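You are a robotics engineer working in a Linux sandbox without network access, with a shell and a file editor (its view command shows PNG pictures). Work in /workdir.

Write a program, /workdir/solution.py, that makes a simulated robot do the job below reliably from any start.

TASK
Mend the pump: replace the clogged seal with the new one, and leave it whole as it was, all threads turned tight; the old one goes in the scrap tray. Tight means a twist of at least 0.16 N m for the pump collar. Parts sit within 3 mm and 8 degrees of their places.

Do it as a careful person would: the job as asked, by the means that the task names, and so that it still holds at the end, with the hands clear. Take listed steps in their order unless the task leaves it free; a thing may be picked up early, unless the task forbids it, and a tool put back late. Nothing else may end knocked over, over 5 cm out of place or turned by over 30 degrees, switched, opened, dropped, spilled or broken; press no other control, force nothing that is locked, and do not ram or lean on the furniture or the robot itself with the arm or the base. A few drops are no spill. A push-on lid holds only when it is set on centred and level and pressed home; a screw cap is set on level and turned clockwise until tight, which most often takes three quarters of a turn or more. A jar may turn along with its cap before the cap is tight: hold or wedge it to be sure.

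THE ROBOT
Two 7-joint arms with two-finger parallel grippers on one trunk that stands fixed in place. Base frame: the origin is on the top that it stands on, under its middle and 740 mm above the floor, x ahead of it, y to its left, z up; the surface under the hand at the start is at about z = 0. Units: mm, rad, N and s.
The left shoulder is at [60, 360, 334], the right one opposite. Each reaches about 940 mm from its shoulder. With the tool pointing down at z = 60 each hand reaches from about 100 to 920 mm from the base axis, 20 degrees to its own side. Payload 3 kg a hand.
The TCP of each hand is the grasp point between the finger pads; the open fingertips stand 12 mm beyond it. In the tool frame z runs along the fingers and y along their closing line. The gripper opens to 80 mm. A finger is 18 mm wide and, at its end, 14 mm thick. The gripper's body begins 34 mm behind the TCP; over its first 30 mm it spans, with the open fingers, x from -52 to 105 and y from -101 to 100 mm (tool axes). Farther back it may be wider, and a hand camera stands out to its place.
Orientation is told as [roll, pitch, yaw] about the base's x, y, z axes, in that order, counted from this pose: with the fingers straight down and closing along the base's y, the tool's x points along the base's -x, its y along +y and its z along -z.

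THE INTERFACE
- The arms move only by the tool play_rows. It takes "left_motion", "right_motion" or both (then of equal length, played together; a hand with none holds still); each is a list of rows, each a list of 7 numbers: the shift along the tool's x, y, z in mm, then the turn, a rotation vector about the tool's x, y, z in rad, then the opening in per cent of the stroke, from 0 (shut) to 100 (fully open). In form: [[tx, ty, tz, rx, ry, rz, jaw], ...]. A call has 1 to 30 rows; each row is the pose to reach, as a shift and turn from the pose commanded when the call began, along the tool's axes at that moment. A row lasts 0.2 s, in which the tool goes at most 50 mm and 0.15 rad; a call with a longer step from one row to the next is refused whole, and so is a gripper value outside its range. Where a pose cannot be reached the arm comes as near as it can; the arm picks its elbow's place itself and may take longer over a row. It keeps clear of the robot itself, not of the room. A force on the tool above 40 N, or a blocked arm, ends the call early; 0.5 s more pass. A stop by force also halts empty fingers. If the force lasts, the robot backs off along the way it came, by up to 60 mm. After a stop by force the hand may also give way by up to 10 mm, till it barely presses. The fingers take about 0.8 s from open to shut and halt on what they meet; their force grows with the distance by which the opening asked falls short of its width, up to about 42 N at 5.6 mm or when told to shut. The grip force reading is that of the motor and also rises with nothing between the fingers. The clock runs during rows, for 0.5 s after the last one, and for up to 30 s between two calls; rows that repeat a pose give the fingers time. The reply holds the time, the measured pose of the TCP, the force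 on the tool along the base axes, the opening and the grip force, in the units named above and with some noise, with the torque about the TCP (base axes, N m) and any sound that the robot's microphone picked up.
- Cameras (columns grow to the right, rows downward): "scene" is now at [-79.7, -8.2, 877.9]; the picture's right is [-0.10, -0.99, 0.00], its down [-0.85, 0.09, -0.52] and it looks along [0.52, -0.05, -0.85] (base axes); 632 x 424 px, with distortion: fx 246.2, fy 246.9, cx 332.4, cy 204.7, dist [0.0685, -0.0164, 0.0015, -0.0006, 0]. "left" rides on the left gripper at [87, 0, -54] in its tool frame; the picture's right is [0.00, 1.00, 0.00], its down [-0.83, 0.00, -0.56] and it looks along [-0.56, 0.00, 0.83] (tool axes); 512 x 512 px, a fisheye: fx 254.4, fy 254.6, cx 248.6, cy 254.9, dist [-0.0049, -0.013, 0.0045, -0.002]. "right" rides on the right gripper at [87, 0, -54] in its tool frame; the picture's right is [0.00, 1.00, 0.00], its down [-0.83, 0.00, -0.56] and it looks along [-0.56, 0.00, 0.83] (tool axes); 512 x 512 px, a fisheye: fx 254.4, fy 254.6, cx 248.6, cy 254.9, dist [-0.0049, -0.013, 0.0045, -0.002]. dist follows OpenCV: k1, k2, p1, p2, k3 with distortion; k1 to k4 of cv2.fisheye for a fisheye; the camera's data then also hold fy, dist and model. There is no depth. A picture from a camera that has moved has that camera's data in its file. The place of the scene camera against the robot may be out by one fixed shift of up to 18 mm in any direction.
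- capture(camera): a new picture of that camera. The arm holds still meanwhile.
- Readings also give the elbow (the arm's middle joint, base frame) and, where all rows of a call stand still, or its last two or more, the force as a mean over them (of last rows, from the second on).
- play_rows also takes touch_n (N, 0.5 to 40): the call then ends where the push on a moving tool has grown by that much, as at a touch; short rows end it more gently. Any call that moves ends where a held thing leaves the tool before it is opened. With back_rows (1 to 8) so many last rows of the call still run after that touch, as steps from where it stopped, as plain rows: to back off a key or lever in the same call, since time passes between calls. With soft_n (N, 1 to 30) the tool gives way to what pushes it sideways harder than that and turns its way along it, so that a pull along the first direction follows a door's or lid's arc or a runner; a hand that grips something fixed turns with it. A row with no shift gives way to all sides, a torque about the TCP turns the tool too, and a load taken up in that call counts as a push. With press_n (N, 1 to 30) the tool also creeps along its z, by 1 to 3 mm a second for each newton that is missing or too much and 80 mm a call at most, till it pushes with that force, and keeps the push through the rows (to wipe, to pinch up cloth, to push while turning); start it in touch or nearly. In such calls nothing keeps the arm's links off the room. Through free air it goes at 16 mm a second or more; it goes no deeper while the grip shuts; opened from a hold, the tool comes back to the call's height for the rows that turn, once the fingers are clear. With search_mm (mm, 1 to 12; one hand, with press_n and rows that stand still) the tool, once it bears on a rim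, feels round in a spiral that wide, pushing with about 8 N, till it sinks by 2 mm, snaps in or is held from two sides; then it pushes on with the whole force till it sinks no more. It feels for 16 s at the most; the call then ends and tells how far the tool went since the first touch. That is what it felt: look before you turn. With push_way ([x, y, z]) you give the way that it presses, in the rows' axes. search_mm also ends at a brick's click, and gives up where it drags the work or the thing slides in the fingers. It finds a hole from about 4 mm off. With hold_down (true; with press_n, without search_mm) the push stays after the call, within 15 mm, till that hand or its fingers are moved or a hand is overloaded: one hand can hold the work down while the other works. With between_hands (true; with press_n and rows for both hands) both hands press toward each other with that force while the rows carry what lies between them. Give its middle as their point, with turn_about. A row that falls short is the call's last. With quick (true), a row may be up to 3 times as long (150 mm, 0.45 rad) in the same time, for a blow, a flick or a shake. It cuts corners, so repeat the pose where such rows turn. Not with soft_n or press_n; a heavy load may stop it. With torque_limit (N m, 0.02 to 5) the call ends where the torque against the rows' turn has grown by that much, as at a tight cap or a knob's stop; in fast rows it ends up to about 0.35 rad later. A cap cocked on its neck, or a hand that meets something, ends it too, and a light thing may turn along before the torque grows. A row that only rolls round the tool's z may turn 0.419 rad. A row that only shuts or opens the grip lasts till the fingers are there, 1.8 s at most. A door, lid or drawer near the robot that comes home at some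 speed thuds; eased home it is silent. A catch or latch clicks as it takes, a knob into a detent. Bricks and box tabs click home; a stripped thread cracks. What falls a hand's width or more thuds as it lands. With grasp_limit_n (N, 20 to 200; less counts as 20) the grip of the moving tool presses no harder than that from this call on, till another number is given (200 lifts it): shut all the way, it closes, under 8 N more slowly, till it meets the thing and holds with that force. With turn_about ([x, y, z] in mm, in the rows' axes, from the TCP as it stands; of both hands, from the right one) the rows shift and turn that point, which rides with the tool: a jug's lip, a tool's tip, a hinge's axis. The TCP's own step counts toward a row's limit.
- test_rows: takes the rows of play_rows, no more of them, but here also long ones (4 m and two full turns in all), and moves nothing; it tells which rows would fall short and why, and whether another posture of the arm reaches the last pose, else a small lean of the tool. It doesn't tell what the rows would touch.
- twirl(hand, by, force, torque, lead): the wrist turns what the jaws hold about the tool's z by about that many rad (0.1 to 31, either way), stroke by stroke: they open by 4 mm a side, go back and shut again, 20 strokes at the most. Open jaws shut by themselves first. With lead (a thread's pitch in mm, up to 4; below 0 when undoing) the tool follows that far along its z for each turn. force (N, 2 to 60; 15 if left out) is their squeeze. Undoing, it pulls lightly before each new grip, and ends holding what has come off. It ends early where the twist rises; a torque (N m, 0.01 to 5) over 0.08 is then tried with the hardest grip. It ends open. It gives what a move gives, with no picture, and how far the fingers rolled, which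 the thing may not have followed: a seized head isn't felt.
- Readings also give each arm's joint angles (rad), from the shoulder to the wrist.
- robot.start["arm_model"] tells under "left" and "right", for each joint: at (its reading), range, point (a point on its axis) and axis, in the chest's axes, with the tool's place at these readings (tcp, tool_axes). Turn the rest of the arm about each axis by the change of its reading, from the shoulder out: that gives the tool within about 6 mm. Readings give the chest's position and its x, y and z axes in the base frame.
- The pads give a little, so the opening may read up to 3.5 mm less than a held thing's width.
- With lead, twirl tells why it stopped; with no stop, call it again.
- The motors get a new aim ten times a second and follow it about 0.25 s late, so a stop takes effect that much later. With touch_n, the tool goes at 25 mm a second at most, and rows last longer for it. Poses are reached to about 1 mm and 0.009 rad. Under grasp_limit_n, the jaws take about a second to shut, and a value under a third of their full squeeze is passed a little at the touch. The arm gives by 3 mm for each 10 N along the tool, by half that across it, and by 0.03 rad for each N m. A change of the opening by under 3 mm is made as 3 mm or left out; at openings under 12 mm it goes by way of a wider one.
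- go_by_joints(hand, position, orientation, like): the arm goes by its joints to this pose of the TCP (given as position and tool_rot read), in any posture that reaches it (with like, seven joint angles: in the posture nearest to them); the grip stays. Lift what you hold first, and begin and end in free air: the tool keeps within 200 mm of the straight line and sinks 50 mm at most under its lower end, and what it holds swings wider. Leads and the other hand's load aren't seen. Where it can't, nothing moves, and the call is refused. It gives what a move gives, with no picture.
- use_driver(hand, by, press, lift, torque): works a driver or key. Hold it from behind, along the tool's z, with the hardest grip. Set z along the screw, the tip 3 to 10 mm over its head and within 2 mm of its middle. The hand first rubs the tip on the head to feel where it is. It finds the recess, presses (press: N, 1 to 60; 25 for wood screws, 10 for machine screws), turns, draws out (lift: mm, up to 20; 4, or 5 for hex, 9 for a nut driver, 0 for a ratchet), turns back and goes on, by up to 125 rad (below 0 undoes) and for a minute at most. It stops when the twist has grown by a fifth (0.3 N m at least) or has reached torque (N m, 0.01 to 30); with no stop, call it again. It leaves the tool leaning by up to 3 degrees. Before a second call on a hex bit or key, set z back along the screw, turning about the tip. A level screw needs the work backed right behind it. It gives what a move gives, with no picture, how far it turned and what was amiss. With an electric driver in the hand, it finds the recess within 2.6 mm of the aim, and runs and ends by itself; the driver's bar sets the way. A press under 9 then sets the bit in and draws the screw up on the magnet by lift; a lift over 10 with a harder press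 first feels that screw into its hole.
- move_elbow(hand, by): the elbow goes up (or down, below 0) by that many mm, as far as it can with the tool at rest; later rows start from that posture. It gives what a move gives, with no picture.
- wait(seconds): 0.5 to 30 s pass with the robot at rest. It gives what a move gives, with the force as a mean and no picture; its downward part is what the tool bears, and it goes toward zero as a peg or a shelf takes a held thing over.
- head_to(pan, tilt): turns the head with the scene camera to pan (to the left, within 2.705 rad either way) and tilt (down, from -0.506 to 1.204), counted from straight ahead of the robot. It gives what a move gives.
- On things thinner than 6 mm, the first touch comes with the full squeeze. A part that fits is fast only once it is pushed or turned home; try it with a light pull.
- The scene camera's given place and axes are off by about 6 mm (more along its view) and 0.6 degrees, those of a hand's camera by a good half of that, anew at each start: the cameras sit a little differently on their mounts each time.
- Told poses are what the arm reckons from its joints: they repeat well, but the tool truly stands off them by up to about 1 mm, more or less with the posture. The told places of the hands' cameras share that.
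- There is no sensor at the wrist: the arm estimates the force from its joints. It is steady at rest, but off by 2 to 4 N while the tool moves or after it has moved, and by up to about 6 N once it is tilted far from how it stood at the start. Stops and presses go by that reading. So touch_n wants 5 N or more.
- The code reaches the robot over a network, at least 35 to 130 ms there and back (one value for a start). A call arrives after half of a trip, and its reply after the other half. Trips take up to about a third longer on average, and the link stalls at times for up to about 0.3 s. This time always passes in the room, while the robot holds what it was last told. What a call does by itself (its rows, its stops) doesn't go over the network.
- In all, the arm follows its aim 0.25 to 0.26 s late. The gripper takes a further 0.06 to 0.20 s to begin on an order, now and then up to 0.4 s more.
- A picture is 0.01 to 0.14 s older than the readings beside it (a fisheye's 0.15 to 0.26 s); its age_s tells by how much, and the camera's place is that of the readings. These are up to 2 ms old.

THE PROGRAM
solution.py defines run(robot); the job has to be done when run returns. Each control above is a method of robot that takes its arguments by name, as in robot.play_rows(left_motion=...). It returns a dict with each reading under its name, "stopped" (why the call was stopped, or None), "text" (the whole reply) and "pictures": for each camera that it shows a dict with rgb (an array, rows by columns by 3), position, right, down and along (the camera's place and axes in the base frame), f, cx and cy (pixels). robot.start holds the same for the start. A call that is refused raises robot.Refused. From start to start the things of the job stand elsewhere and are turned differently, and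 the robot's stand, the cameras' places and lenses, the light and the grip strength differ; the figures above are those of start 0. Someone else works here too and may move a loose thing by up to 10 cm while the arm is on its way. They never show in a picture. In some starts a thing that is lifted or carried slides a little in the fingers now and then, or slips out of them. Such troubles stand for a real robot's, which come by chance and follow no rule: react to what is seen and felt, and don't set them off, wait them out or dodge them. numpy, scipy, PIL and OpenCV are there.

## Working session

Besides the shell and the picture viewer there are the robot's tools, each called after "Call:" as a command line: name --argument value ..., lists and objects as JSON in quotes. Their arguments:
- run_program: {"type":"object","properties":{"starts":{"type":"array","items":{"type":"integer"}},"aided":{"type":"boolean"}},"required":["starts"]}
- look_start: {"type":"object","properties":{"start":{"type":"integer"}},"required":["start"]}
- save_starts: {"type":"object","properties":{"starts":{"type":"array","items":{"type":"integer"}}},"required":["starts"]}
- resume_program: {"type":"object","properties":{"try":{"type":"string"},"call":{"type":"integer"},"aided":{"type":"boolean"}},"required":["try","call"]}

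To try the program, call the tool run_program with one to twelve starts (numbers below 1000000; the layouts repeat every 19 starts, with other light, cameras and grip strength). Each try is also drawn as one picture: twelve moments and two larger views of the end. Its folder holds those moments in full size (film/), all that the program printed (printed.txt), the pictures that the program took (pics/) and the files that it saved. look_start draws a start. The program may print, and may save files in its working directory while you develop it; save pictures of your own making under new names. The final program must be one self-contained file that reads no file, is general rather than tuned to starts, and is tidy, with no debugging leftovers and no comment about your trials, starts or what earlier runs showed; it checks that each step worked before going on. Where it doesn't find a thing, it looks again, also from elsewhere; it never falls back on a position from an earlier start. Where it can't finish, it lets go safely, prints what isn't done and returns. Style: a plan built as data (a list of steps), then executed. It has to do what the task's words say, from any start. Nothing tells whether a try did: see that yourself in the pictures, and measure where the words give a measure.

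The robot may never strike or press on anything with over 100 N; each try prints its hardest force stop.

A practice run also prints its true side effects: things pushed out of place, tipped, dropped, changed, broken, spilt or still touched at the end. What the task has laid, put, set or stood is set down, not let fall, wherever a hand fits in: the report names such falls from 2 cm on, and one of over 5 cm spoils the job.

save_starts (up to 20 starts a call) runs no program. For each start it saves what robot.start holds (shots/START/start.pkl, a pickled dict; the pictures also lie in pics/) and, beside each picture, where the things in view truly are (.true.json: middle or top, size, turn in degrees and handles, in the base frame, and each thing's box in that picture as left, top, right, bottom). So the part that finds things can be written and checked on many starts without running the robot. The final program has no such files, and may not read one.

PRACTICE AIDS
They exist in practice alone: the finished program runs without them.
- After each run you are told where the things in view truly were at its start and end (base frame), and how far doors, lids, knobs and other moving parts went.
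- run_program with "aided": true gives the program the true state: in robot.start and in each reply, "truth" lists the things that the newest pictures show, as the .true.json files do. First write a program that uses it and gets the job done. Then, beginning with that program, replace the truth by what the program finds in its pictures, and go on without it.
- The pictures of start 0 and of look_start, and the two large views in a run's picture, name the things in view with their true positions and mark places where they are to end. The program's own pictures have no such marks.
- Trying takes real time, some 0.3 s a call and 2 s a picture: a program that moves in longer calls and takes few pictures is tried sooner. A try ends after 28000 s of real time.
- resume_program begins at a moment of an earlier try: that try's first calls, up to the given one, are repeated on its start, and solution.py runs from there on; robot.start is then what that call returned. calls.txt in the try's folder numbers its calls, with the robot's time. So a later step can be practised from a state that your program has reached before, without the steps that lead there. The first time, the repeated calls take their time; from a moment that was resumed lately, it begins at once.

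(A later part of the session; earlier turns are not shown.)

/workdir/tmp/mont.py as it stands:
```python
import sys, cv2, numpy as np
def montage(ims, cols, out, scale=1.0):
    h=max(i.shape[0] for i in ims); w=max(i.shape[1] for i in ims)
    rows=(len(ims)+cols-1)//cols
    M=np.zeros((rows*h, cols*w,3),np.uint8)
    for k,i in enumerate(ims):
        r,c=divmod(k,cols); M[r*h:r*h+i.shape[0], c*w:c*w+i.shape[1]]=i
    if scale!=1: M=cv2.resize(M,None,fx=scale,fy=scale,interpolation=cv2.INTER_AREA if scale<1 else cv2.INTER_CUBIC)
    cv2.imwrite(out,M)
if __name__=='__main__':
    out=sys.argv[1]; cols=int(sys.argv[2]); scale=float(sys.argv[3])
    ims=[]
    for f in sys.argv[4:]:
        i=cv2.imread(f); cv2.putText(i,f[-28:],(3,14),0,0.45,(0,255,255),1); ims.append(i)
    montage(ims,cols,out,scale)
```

View /workdir/tmp/m1.png

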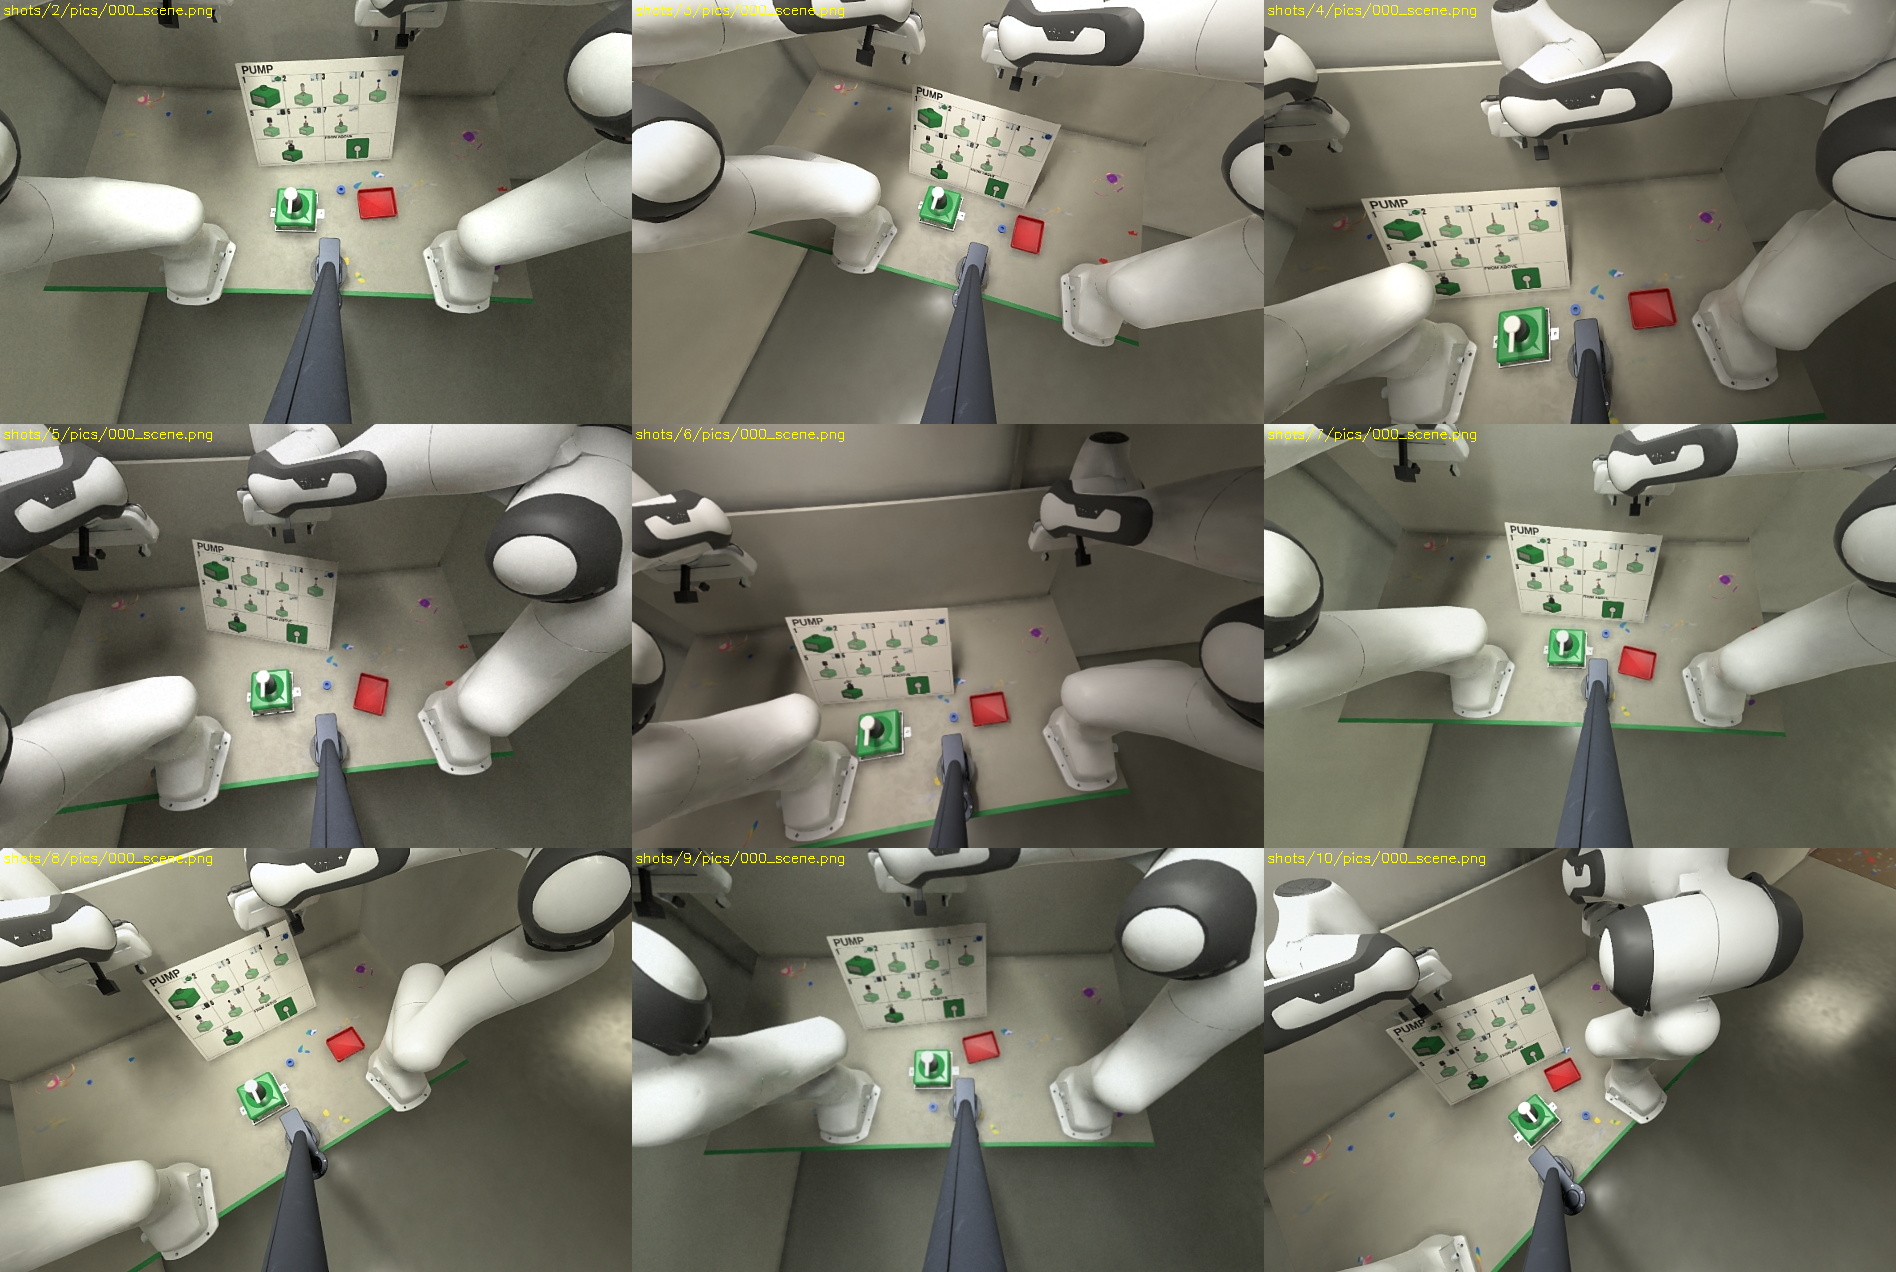

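View /workdir/tmp/m2.png

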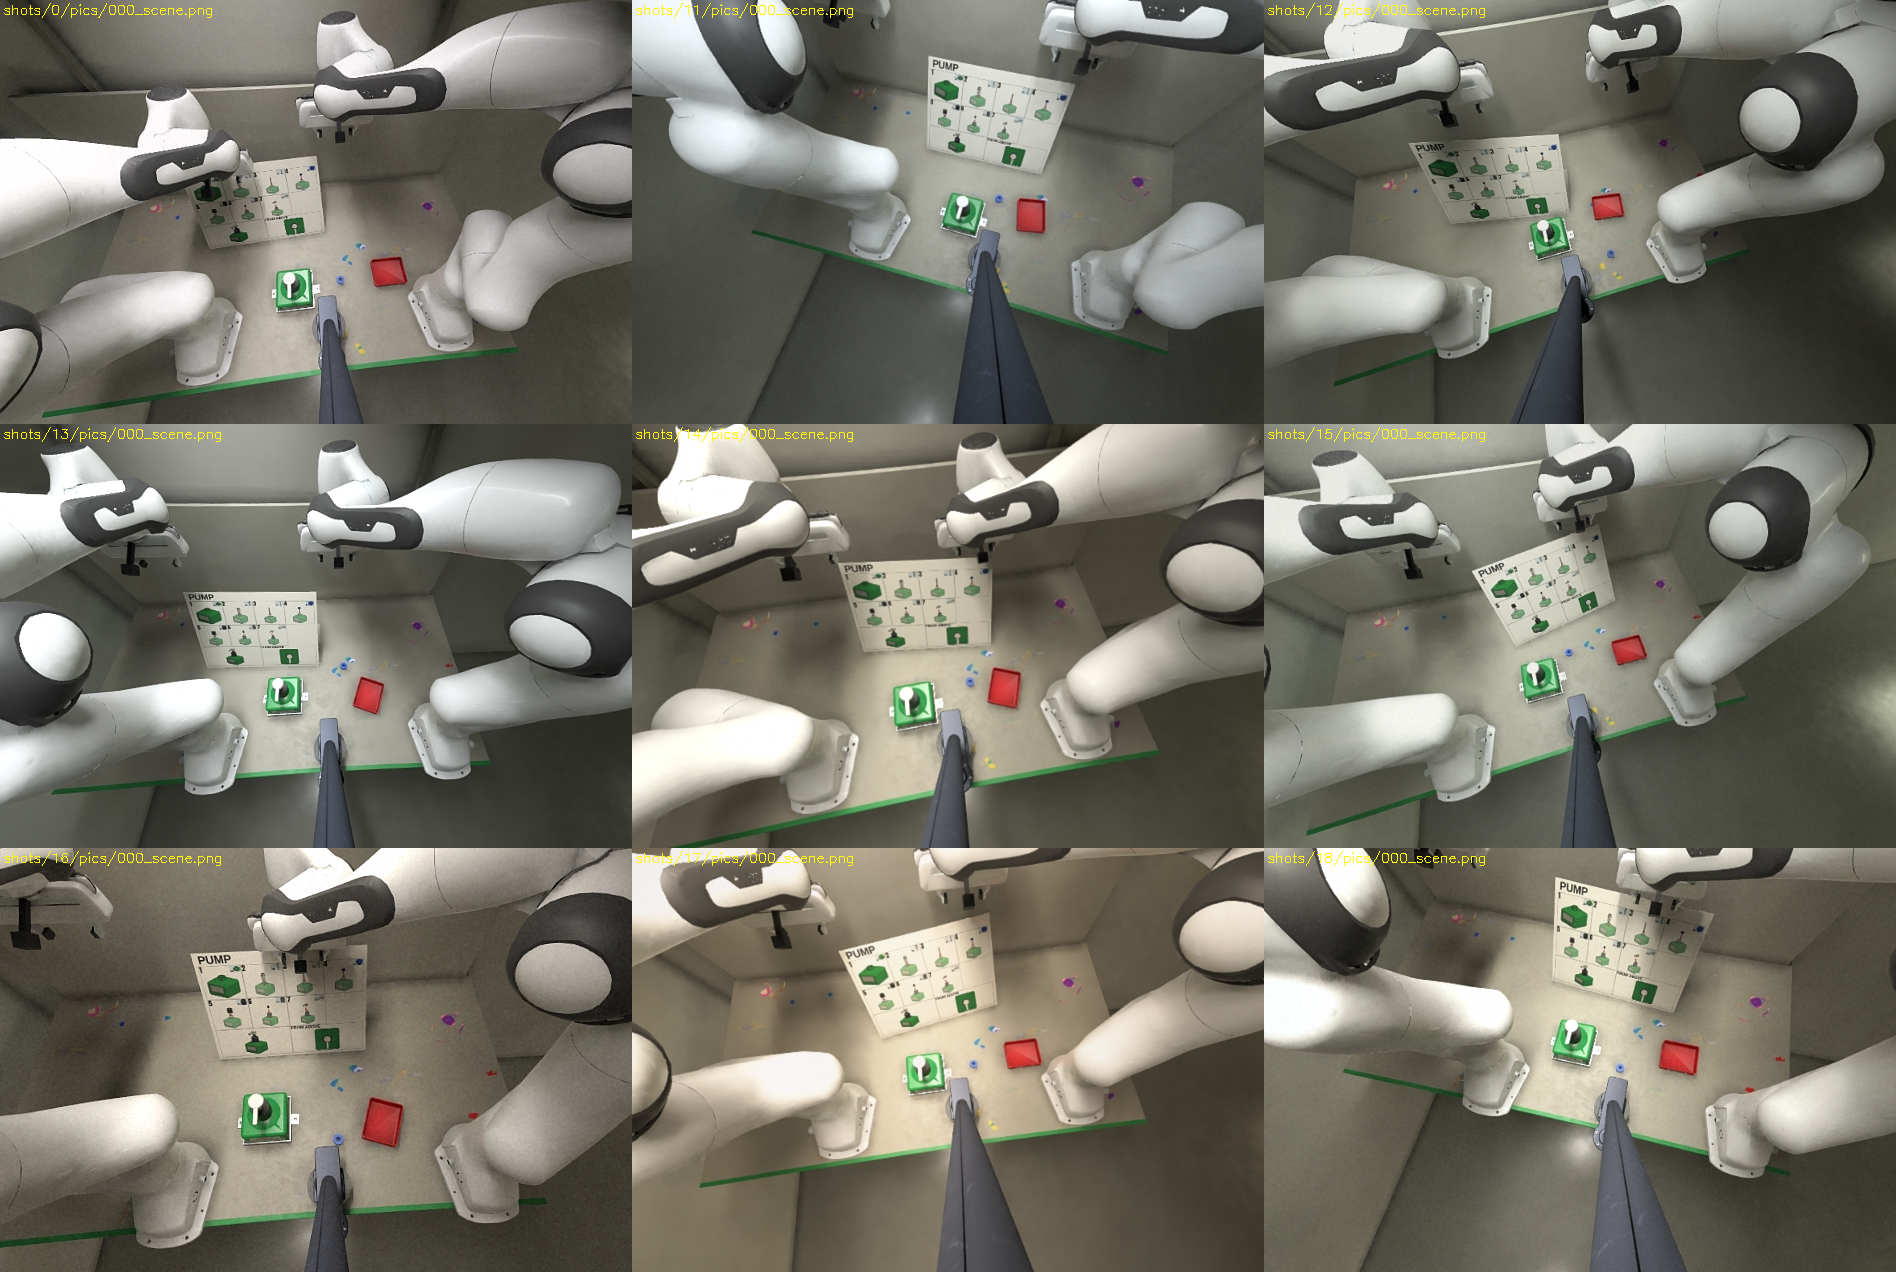

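```bash
cd /workdir; mkdir -p dev; cat > dev/lib0.py <<'EOF'
import math, time, pickle
import numpy as np, cv2
from scipy.spatial.transform import Rotation as Rot
R0=np.diag([-1.,1.,-1.])
def rot(yaw=0,pitch=0,roll=0):
    return Rot.from_euler('xyz',[roll,pitch,yaw]).as_matrix()@R0
class Bot:
    def __init__(s,robot):
        s.r=robot; s.last=dict(robot.start); s.jaw={'left':100.,'right':100.}
        for h in s.jaw:
            w=s.last[h+'_gripper_width']; s.jaw[h]=min(100.,w/0.8)
        s.n=0
    def take(s,rep,tag=''):
        s.last.update(rep); s.n+=1
        return rep
    def pose(s,h):
        p=np.array(s.last[h+'_position'],float); r=s.last[h+'_tool_rot']
        return p,rot(r[2],r[1],r[0])
    def show(s,h,tag=''):
        l=s.last
        print(tag,'t',l['time_s'],l[h+'_position'],l[h+'_tool_rot'],'F',l[h+'_wrist_force'],'T',l[h+'_wrist_torque'],'w',l[h+'_gripper_width'],'g',l[h+'_grip_force'],'q',l[h+'_joint angles'],'stop',l['stopped'])
    def rows_to(s,h,p=None,R=None,jaw=None,step=40.,astep=0.13,hold=0):
        p0,Rc=s.pose(h)
        p=p0 if p is None else np.array(p,float); R=Rc if R is None else R
        d=Rc.T@(p-p0); rv=Rot.from_matrix(Rc.T@R).as_rotvec()
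        n=max(1,int(math.ceil(max(np.linalg.norm(d)/step,np.linalg.norm(rv)/astep))))
        j=s.jaw[h] if jaw is None else jaw/0.8
        s.jaw[h]=j
        rows=[[*map(float,d*k/n),*map(float,rv*k/n),float(j)] for k in range(1,n+1)]
        return rows+[rows[-1]]*hold
    def move(s,h,p=None,R=None,jaw=None,step=40.,astep=0.13,hold=0,**kw):
        p0,Rc=s.pose(h)
        p=p0 if p is None else np.array(p,float); R=Rc if R is None else R
        while True:
            rows=s.rows_to(h,p,R,jaw,step,astep,hold)
            rep=s.take(s.r.play_rows(**{h+'_motion':rows[:30]},**kw))
            if len(rows)<=30 or rep['stopped']: return rep
    def rel(s,h,rows,**kw):
        s.jaw[h]=rows[-1][6]
        return s.take(s.r.play_rows(**{h+'_motion':[[float(x) for x in r] for r in rows]},**kw))
    def cap(s,c):
        rep=s.take(s.r.capture(camera=c)); return rep['pictures'][c]
EOF
cat > dev/e1.py <<'EOF'
def run(robot):
    b=Bot(robot)
    print(robot.start.get('truth'))
    h='left'
    p,R=b.pose(h)
    rep=b.move(h,[p[0],p[1],400]); print(rep['text']); print(list(rep.keys()), list(rep['pictures'].keys()))
    c=np.array([434.,31.])
    for pos in ([300,100,380],[370,170,320],[370,60,320],[370,-40,320],[310,150,250],[310,40,250],[310,-60,250],[280,100,215],[280,-30,215]):
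        b.move(h,pos,rot(0,0)); b.show(h)
        b.r.wait(seconds=0.5)
        b.cap(h)
    b.move(h,[280,100,260]);
    for pos,yaw in (([170,100,260],0),([170,100,210],0),([150,100,190],0),([170,100,200],-0.8),([170,100,200],-1.57)):
        b.move(h,pos,rot(yaw,0)); b.show(h)
        b.r.wait(seconds=0.5)
        b.cap(h)
        print(b.last.get('truth'))
    b.cap('scene')
EOF
cat > dev/mk.sh <<'EOF'
#!/bin/bash
cd /workdir; cat "$@" > solution.py; python3 -m py_compile solution.py && echo built
EOF
chmod +x dev/mk.sh; dev/mk.sh dev/lib0.py dev/e1.py
```

```text
built
```

Call:
run_program --starts '[2]' --aided true

```text
start 2: the program ran to its end; ended at 40 s after 45 calls; force stops 0; side effects: none; picture: runs/003_start2/film.png
truly, at the start (base frame, mm): new seal middle [245.0, -29.0, 8.0], turned -154.0 degrees; pump collar middle [170.0, 100.0, 100.0], turned -90.0 degrees; pump head middle [152.0, 100.0, 154.0], turned -90.0 degrees; scrap tray top [205.0, -137.0, 4.0], turned 97.0 degrees; pump leaflet middle [434.0, 31.0, 133.0], turned -85.0 degrees; scrap tray middle [205.0, -137.0, 13.0], turned 97.0 degrees
truly, at the end (base frame, mm): new seal middle [245.0, -29.0, 8.0], turned -154.0 degrees; pump spring middle [170.0, 100.0, 131.0], turned -90.0 degrees; pump collar middle [170.0, 100.0, 100.0], turned -90.0 degrees; pump head middle [152.0, 100.0, 154.0], turned -90.0 degrees; scrap tray top [205.0, -137.0, 4.0], turned 97.0 degrees; green paint jug middle [170.0, 100.0, 46.0], turned -90.0 degrees; pump leaflet middle [434.0, 31.0, 133.0], turned -85.0 degrees; scrap tray middle [205.0, -137.0, 13.0], turned 97.0 degrees
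_top_z': [0.0, 25.0]}]
 t 36.2 [169.9, 100.5, 200.4] [-0.006, 0.0, -0.806] F [-1.5, 0.5, -1.3] T [-0.08, -0.29, -0.06] w 80.1 g 0.0 q [0.668, -0.756, 0.651, 3.025, 0.592, 0.852, -0.049] stop None
[{'name': 'new seal', 'centre': [245.0, -29.0, 8.0], 'size': [26.0, 26.0, 16.0], 'yaw': -154.0, 'tilt': 0, 'foot_top_z': [0.0, 16.0]}, {'name': 'pump spring', 'centre': [170.0, 100.0, 131.0], 'size': [18.0, 18.0, 22.0], 'yaw': -90.0, 'tilt': 0, 'foot_top_z': [120.0, 142.0]}, {'name': 'pump collar', 'centre': [170.0, 100.0, 100.0], 'size': [43.0, 43.0, 40.0], 'yaw': -90.0, 'tilt': 0, 'foot_top_z': [80.0, 120.0]}, {'name': 'pump head', 'centre': [152.0, 100.0, 154.0], 'size': [34.0, 69.0, 22.0], 'yaw': -90.0, 'tilt': 0, 'foot_top_z': [143.0, 165.0]}, {'name': 'scrap tray', 'top': [205.0, -137.0, 4.0], 'size': [100.0, 80.0], 'yaw': 97.0}, {'name': 'green paint jug', 'centre': [170.0, 100.0, 46.0], 'size': [110.0, 110.0, 92.0], 'yaw': -90.0, 'tilt': 0, 'foot_top_z': [0.0, 92.0]}, {'name': 'pump leaflet', 'centre': [434.0, 31.0, 133.0], 'size': [420.0, 193.0, 265.0], 'yaw': -85.0, 'tilt': 0, 'foot_top_z': [0.0, 265.0]}, {'name': 'scrap tray', 'centre': [205.0, -137.0, 13.0], 'size': [110.0, 90.0, 25.0], 'yaw': 97.0, 'tilt': 0, 'foot_top_z': [0.0, 25.0]}]
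 t 39.1 [169.7, 100.2, 199.9] [0.002, 0.002, -1.567] F [0.8, 1.8, -1.3] T [-0.27, -0.12, -0.11] w 80.1 g 0.1 q [0.785, -0.705, 0.508, 3.035, 0.45, 0.799, -0.707] stop None
[{'name': 'new seal', 'centre': [245.0, -29.0, 8.0], 'size': [26.0, 26.0, 16.0], 'yaw': -154.0, 'tilt': 0, 'foot_top_z': [0.0, 16.0]}, {'name': 'pump spring', 'centre': [170.0, 100.0, 131.0], 'size': [18.0, 18.0, 22.0], 'yaw': -90.0, 'tilt': 0, 'foot_top_z': [120.0, 142.0]}, {'name': 'pump collar', 'centre': [170.0, 100.0, 100.0], 'size': [43.0, 43.0, 40.0], 'yaw': -90.0, 'tilt': 0, 'foot_top_z': [80.0, 120.0]}, {'name': 'pump head', 'centre': [152.0, 100.0, 154.0], 'size': [34.0, 69.0, 22.0], 'yaw': -90.0, 'tilt': 0, 'foot_top_z': [143.0, 165.0]}, {'name': 'scrap tray', 'top': [205.0, -137.0, 4.0], 'size': [100.0, 80.0], 'yaw': 97.0}, {'name': 'green paint jug', 'centre': [170.0, 100.0, 46.0], 'size': [110.0, 110.0, 92.0], 'yaw': -90.0, 'tilt': 0, 'foot_top_z': [0.0, 92.0]}, {'name': 'pump leaflet', 'centre': [434.0, 31.0, 133.0], 'size': [420.0, 193.0, 265.0], 'yaw': -85.0, 'tilt': 0, 'foot_top_z': [0.0, 265.0]}, {'name': 'scrap tray', 'centre': [205.0, -137.0, 13.0], 'size': [110.0, 90.0, 25.0], 'yaw': 97.0, 'tilt': 0, 'foot_top_z': [0.0, 25.0]}]
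```

```bash
cd /workdir/runs/003_start2; ls . pics film | head -120; cat calls.txt | head -20; grep -v "^\[{" printed.txt | cut -c1-400
```

```text
.:
calls.txt
film
film.png
pics
printed.txt
solution.py

film:
00_0s.png
01_5s.png
02_11s.png
03_11s.png
04_16s.png
05_21s.png
06_26s.png
07_31s.png
08_36s.png
09_36s.png
10_40s.png
11_40s.png

pics:
000_left.json
000_left.png
000_right.json
000_right.png
000_scene.json
000_scene.png
004_left.json
004_left.png
008_left.json
008_left.png
011_left.json
011_left.png
015_left.json
015_left.png
018_left.json
018_left.png
022_left.json
022_left.png
025_left.json
025_left.png
029_left.json
029_left.png
033_left.json
033_left.png
037_left.json
037_left.png
041_left.json
041_left.png
044_left.json
044_left.png
048_left.json
048_left.png
051_left.json
051_left.png
052_scene.json
052_scene.png
1 0.8 s play_rows
2 2.9 s play_rows
3 4.0 s wait
4 4.0 s capture
5 5.2 s play_rows
6 6.3 s wait
7 6.4 s capture
8 8.4 s play_rows
9 9.5 s wait
10 9.5 s capture
11 10.7 s play_rows
12 11.8 s wait
13 11.9 s capture
14 14.6 s play_rows
15 15.7 s wait
16 15.7 s capture
17 17.1 s play_rows
18 18.2 s wait
19 18.3 s capture
20 19.6 s play_rows
time_s: 0.8
left_position: [486.4, 301.3, 400.0]
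left_tool_rot: [0.0, -0.002, 0.0]
left_wrist_force: [1.2, 0.4, -0.4]
left_wrist_torque: [-0.02, -0.05, -0.1]
left_gripper_width: 80.1
left_grip_force: 0.0
left_joint angles: [0.091, -0.401, 0.04, 2.313, 0.017, 1.23, 0.122]
left_elbow: [11.9, 361.0, 657.1]
right_position: [545.7, -144.2, 289.4]
right_tool_rot: [0.0, 0.0, 0.0]
right_wrist_force: [-0.1, 0.1, 0.0]
right_wrist_torque: [-0.01, 0.0, 0.0]
right_gripper_width: 80.1
right_grip_force: 0.0
right_joint angles: [0.339, 0.0, 0.079, 2.185, 0.0, 0.958, 0.417]
right_elbow: [135.1, -327.0, 650.1]
left joints allow a turn about the tool's z of: [4.712, -2.094]
chest position: [0.1, -0.2, 333.9]
chest axes: [[1.0, 0.0, 0.0], [0.0, 1.0, 0.0], [0.0, 0.0, 1.0]]
head pan, tilt: [0.031, 1.222]
['stopped', 'text', 'time_s', 'left_position', 'left_tool_rot', 'left_wrist_force', 'left_wrist_torque', 'left_gripper_width', 'left_grip_force', 'left_joint angles', 'left_elbow', 'right_position', 'right_tool_rot', 'right_wrist_force', 'right_wrist_torque', 'right_gripper_width', 'right_grip_force', 'right_joint angles', 'right_elbow', "left joints allow a turn about the tool's z of", 'chest pos
 t 2.9 [299.4, 99.9, 380.7] [0.0, -0.002, 0.0] F [0.1, 0.7, 1.4] T [-0.12, -0.04, -0.1] w 80.1 g 0.1 q [0.342, -0.707, 0.403, 2.543, 0.269, 1.274, 0.578] stop None
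 t 5.2 [370.3, 170.3, 319.6] [-0.003, 0.005, -0.002] F [1.8, 1.4, -0.8] T [-0.26, 0.09, -0.09] w 80.1 g 0.1 q [0.239, -0.583, 0.29, 2.646, 0.187, 1.072, 0.391] stop None
 t 8.4 [370.7, 60.5, 320.1] [0.004, -0.003, 0.0] F [-0.4, 0.8, -0.1] T [-0.04, -0.17, -0.01] w 80.1 g 0.1 q [0.276, -0.377, 0.468, 2.459, 0.188, 1.03, 0.616] stop None
 t 10.7 [369.8, -33.0, 319.5] [0.002, -0.002, 0.002] F [0.9, 2.8, -1.4] T [-0.27, 0.01, -0.14] w 80.1 g 0.0 q [0.284, -0.152, 0.602, 2.248, 0.098, 1.023, 0.831] stop None
 t 14.6 [310.3, 149.3, 249.7] [-0.005, 0.003, 0.0] F [-1.3, 1.4, 0.7] T [-0.06, -0.24, -0.07] w 80.1 g 0.0 q [0.351, -0.625, 0.379, 2.855, 0.288, 0.895, 0.478] stop None
 t 17.1 [309.3, 40.0, 250.3] [0.004, 0.002, 0.0] F [-0.6, 1.4, -0.5] T [-0.15, -0.09, -0.05] w 80.1 g 0.0 q [0.351, -0.363, 0.567, 2.628, 0.258, 0.845, 0.714] stop None
 t 19.6 [310.1, -60.2, 250.2] [0.004, 0.004, 0.002] F [0.1, 1.2, 0.9] T [-0.15, -0.18, 0.0] w 80.1 g 0.2 q [0.316, -0.084, 0.714, 2.372, 0.075, 0.84, 0.979] stop None
 t 22.4 [281.0, 99.5, 213.6] [-0.009, -0.007, 0.0] F [1.0, 2.4, -2.0] T [-0.3, -0.02, 0.13] w 80.1 g 0.1 q [0.417, -0.503, 0.51, 2.862, 0.354, 0.747, 0.611] stop None
 t 24.9 [279.7, -29.9, 214.5] [0.005, -0.004, 0.004] F [0.0, 1.0, -0.4] T [-0.12, -0.16, -0.1] w 80.1 g 0.0 q [0.332, -0.154, 0.737, 2.539, 0.147, 0.724, 0.955] stop None
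 t 28.9 [169.8, 100.2, 259.1] [0.01, -0.005, 0.0] F [-0.3, 0.5, -2.3] T [-0.13, -0.18, -0.05] w 80.1 g 0.2 q [0.648, -0.913, 0.581, 2.939, 0.499, 1.089, 0.778] stop None
 t 31.0 [169.9, 99.9, 210.2] [-0.002, 0.009, 0.0] F [0.8, 0.8, -0.4] T [-0.04, -0.2, -0.06] w 80.1 g 0.0 q [0.661, -0.784, 0.639, 3.009, 0.581, 0.897, 0.757] stop None
 t 33.0 [150.3, 99.2, 190.1] [0.001, -0.007, 0.0] F [1.2, 0.9, 0.1] T [-0.24, 0.08, -0.06] w 80.1 g 0.1 q [0.592, -0.843, 0.864, 3.03, 0.791, 0.913, 0.7] stop None
 t 36.2 [169.9, 100.5, 200.4] [-0.006, 0.0, -0.806] F [-1.5, 0.5, -1.3] T [-0.08, -0.29, -0.06] w 80.1 g 0.0 q [0.668, -0.756, 0.651, 3.025, 0.592, 0.852, -0.049] stop None
 t 39.1 [169.7, 100.2, 199.9] [0.002, 0.002, -1.567] F [0.8, 1.8, -1.3] T [-0.27, -0.12, -0.11] w 80.1 g 0.1 q [0.785, -0.705, 0.508, 3.035, 0.45, 0.799, -0.707] stop None
```

View /workdir/runs/003_start2/film.png

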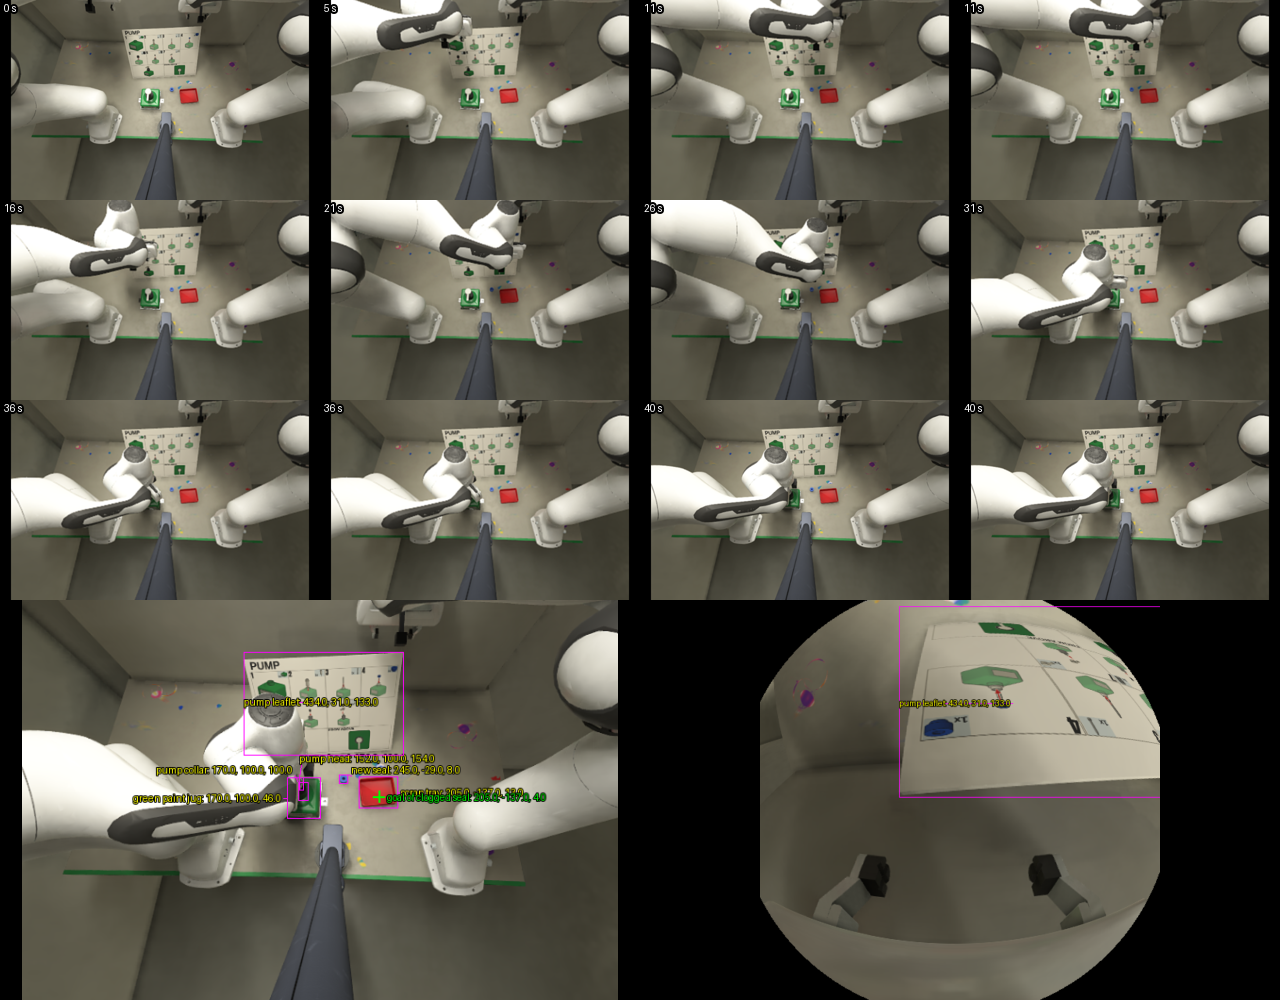

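```bash
cd /workdir; python3 - <<'EOF'
import cv2,glob,sys
sys.path.insert(0,'tmp')
from mont import montage
fs=sorted(glob.glob('runs/003_start2/pics/0*_left.png'))[1:]
ims=[cv2.rotate(cv2.imread(f),cv2.ROTATE_180) for f in fs]
montage(ims[:9],3,'tmp/m1.png',1.2)
montage(ims[9:],3,'tmp/m2.png',1.2)
EOF
```

```text
(no output)
```

View /workdir/tmp/m1.png

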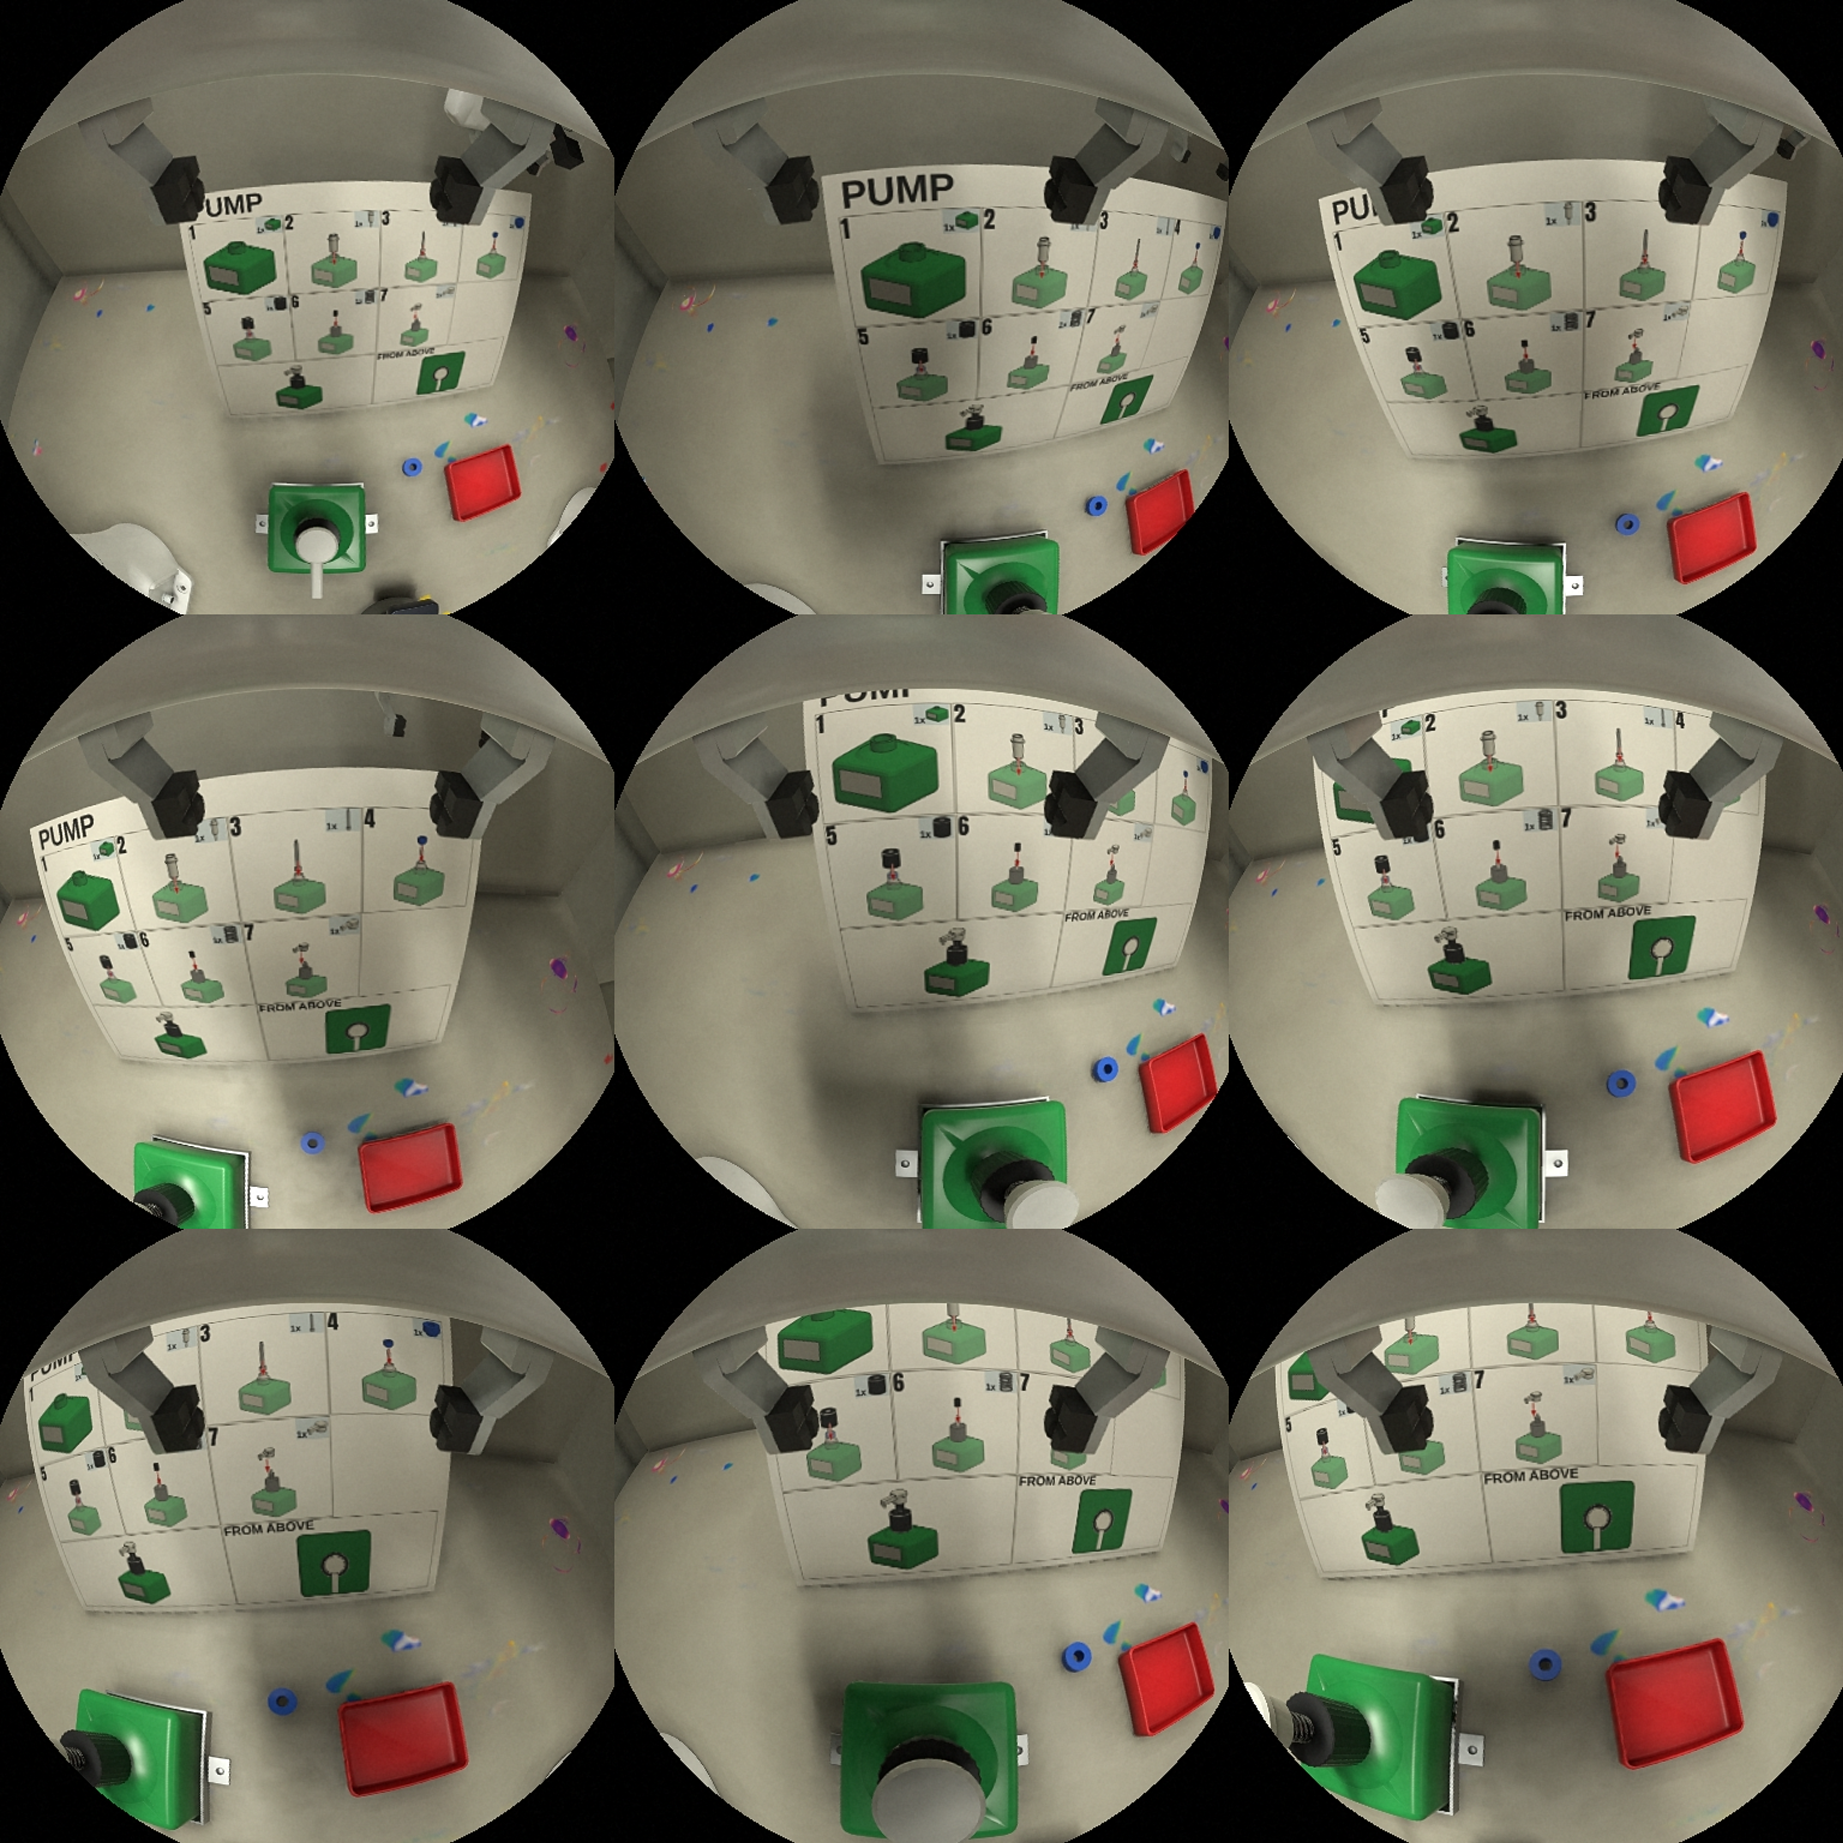

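View /workdir/tmp/m2.png

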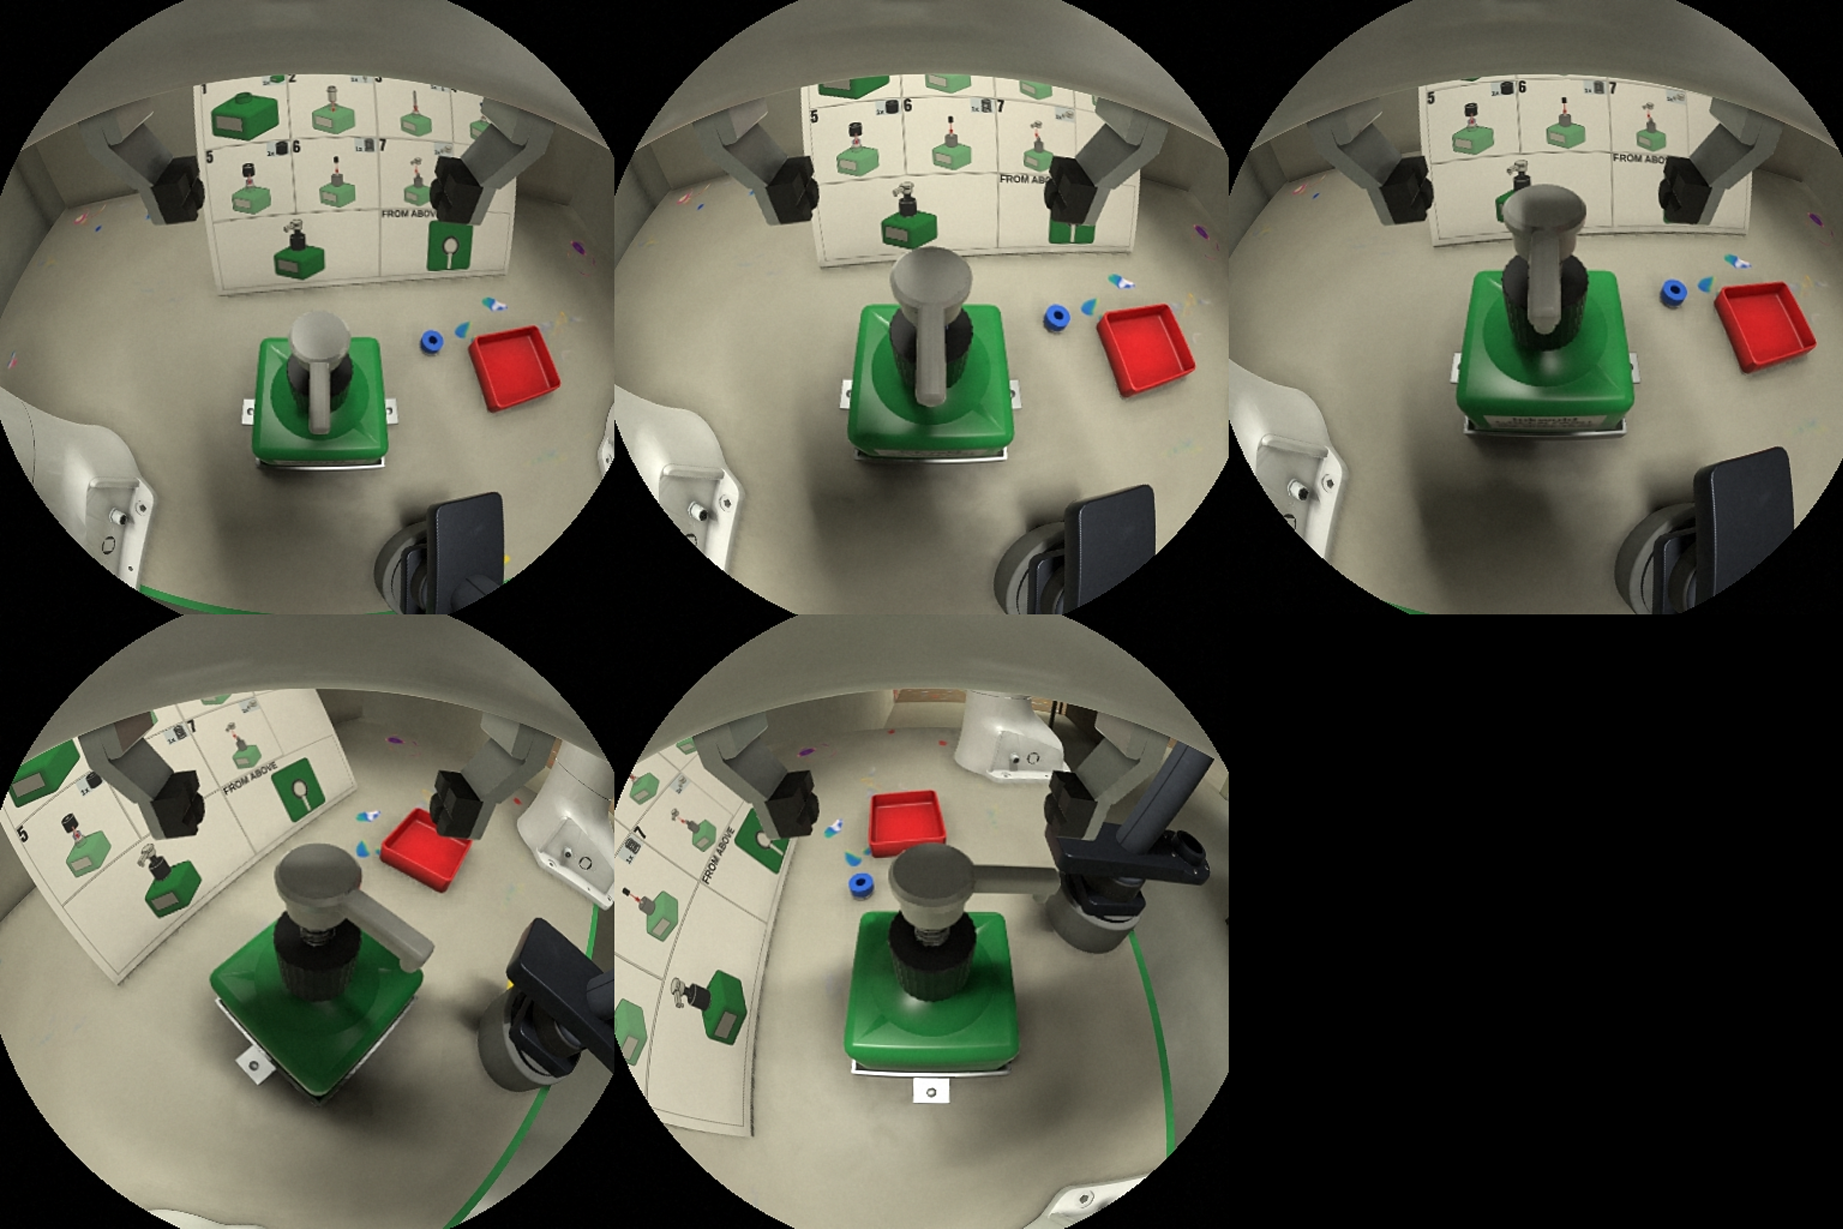

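```bash
cd /workdir; cat >> dev/lib0.py <<'EOF'
def tr(b,*names):
    for t in b.last.get('truth') or []:
        if not names or any(n in t['name'] for n in names):
            print('   ',{k:v for k,v in t.items() if k not in('box',)})
def extra(rep):
    for l in rep['text'].split('\n'):
        if not l.startswith(('left_','right_','chest','head pan','time_s')): print('   |',l)
EOF
cat > dev/e2.py <<'EOF'
def run(robot):
    b=Bot(robot)
    for h in ('left','right'):
        p,R=b.pose(h); b.move(h,[p[0],p[1],400])
    b.move('left',[400,400,400])
    h='right'
    J=np.array([170.,100.])
    b.move(h,[260,-60,350],rot(0)); b.show(h)
    b.move(h,[*J,260],rot(0)); b.show(h)
    b.move(h,[*J,200],rot(0),hold=2); b.show(h); b.cap(h)
    b.move(h,[*J,157],rot(0),jaw=50,step=15,hold=2); b.show(h)
    b.move(h,[*J,157],rot(0),jaw=50,step=15,hold=2); b.show(h); b.cap(h)
    extra(b.rel(h,[[0,0,0,0,0,0,0]])); b.show(h,'closed')
    b.take(robot.wait(seconds=0.5)); b.show(h)
    b.cap(h)
    for k in range(12):
        rep=b.rel(h,[[0,0,-1,0,0,0,0],[0,0,-2,0,0,0,0],[0,0,-2,0,0,0,0],[0,0,-2,0,0,0,0]]); b.show(h,'pull'); extra(rep)
    b.cap(h); tr(b,'pump','jug','seal')
    b.rel(h,[[0,0,-10,0,0,0,0],[0,0,-20,0,0,0,0],[0,0,-30,0,0,0,0]]); b.show(h)
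    b.cap(h); tr(b,'pump','jug','seal')
EOF
dev/mk.sh dev/lib0.py dev/e2.py
```

```text
built
```

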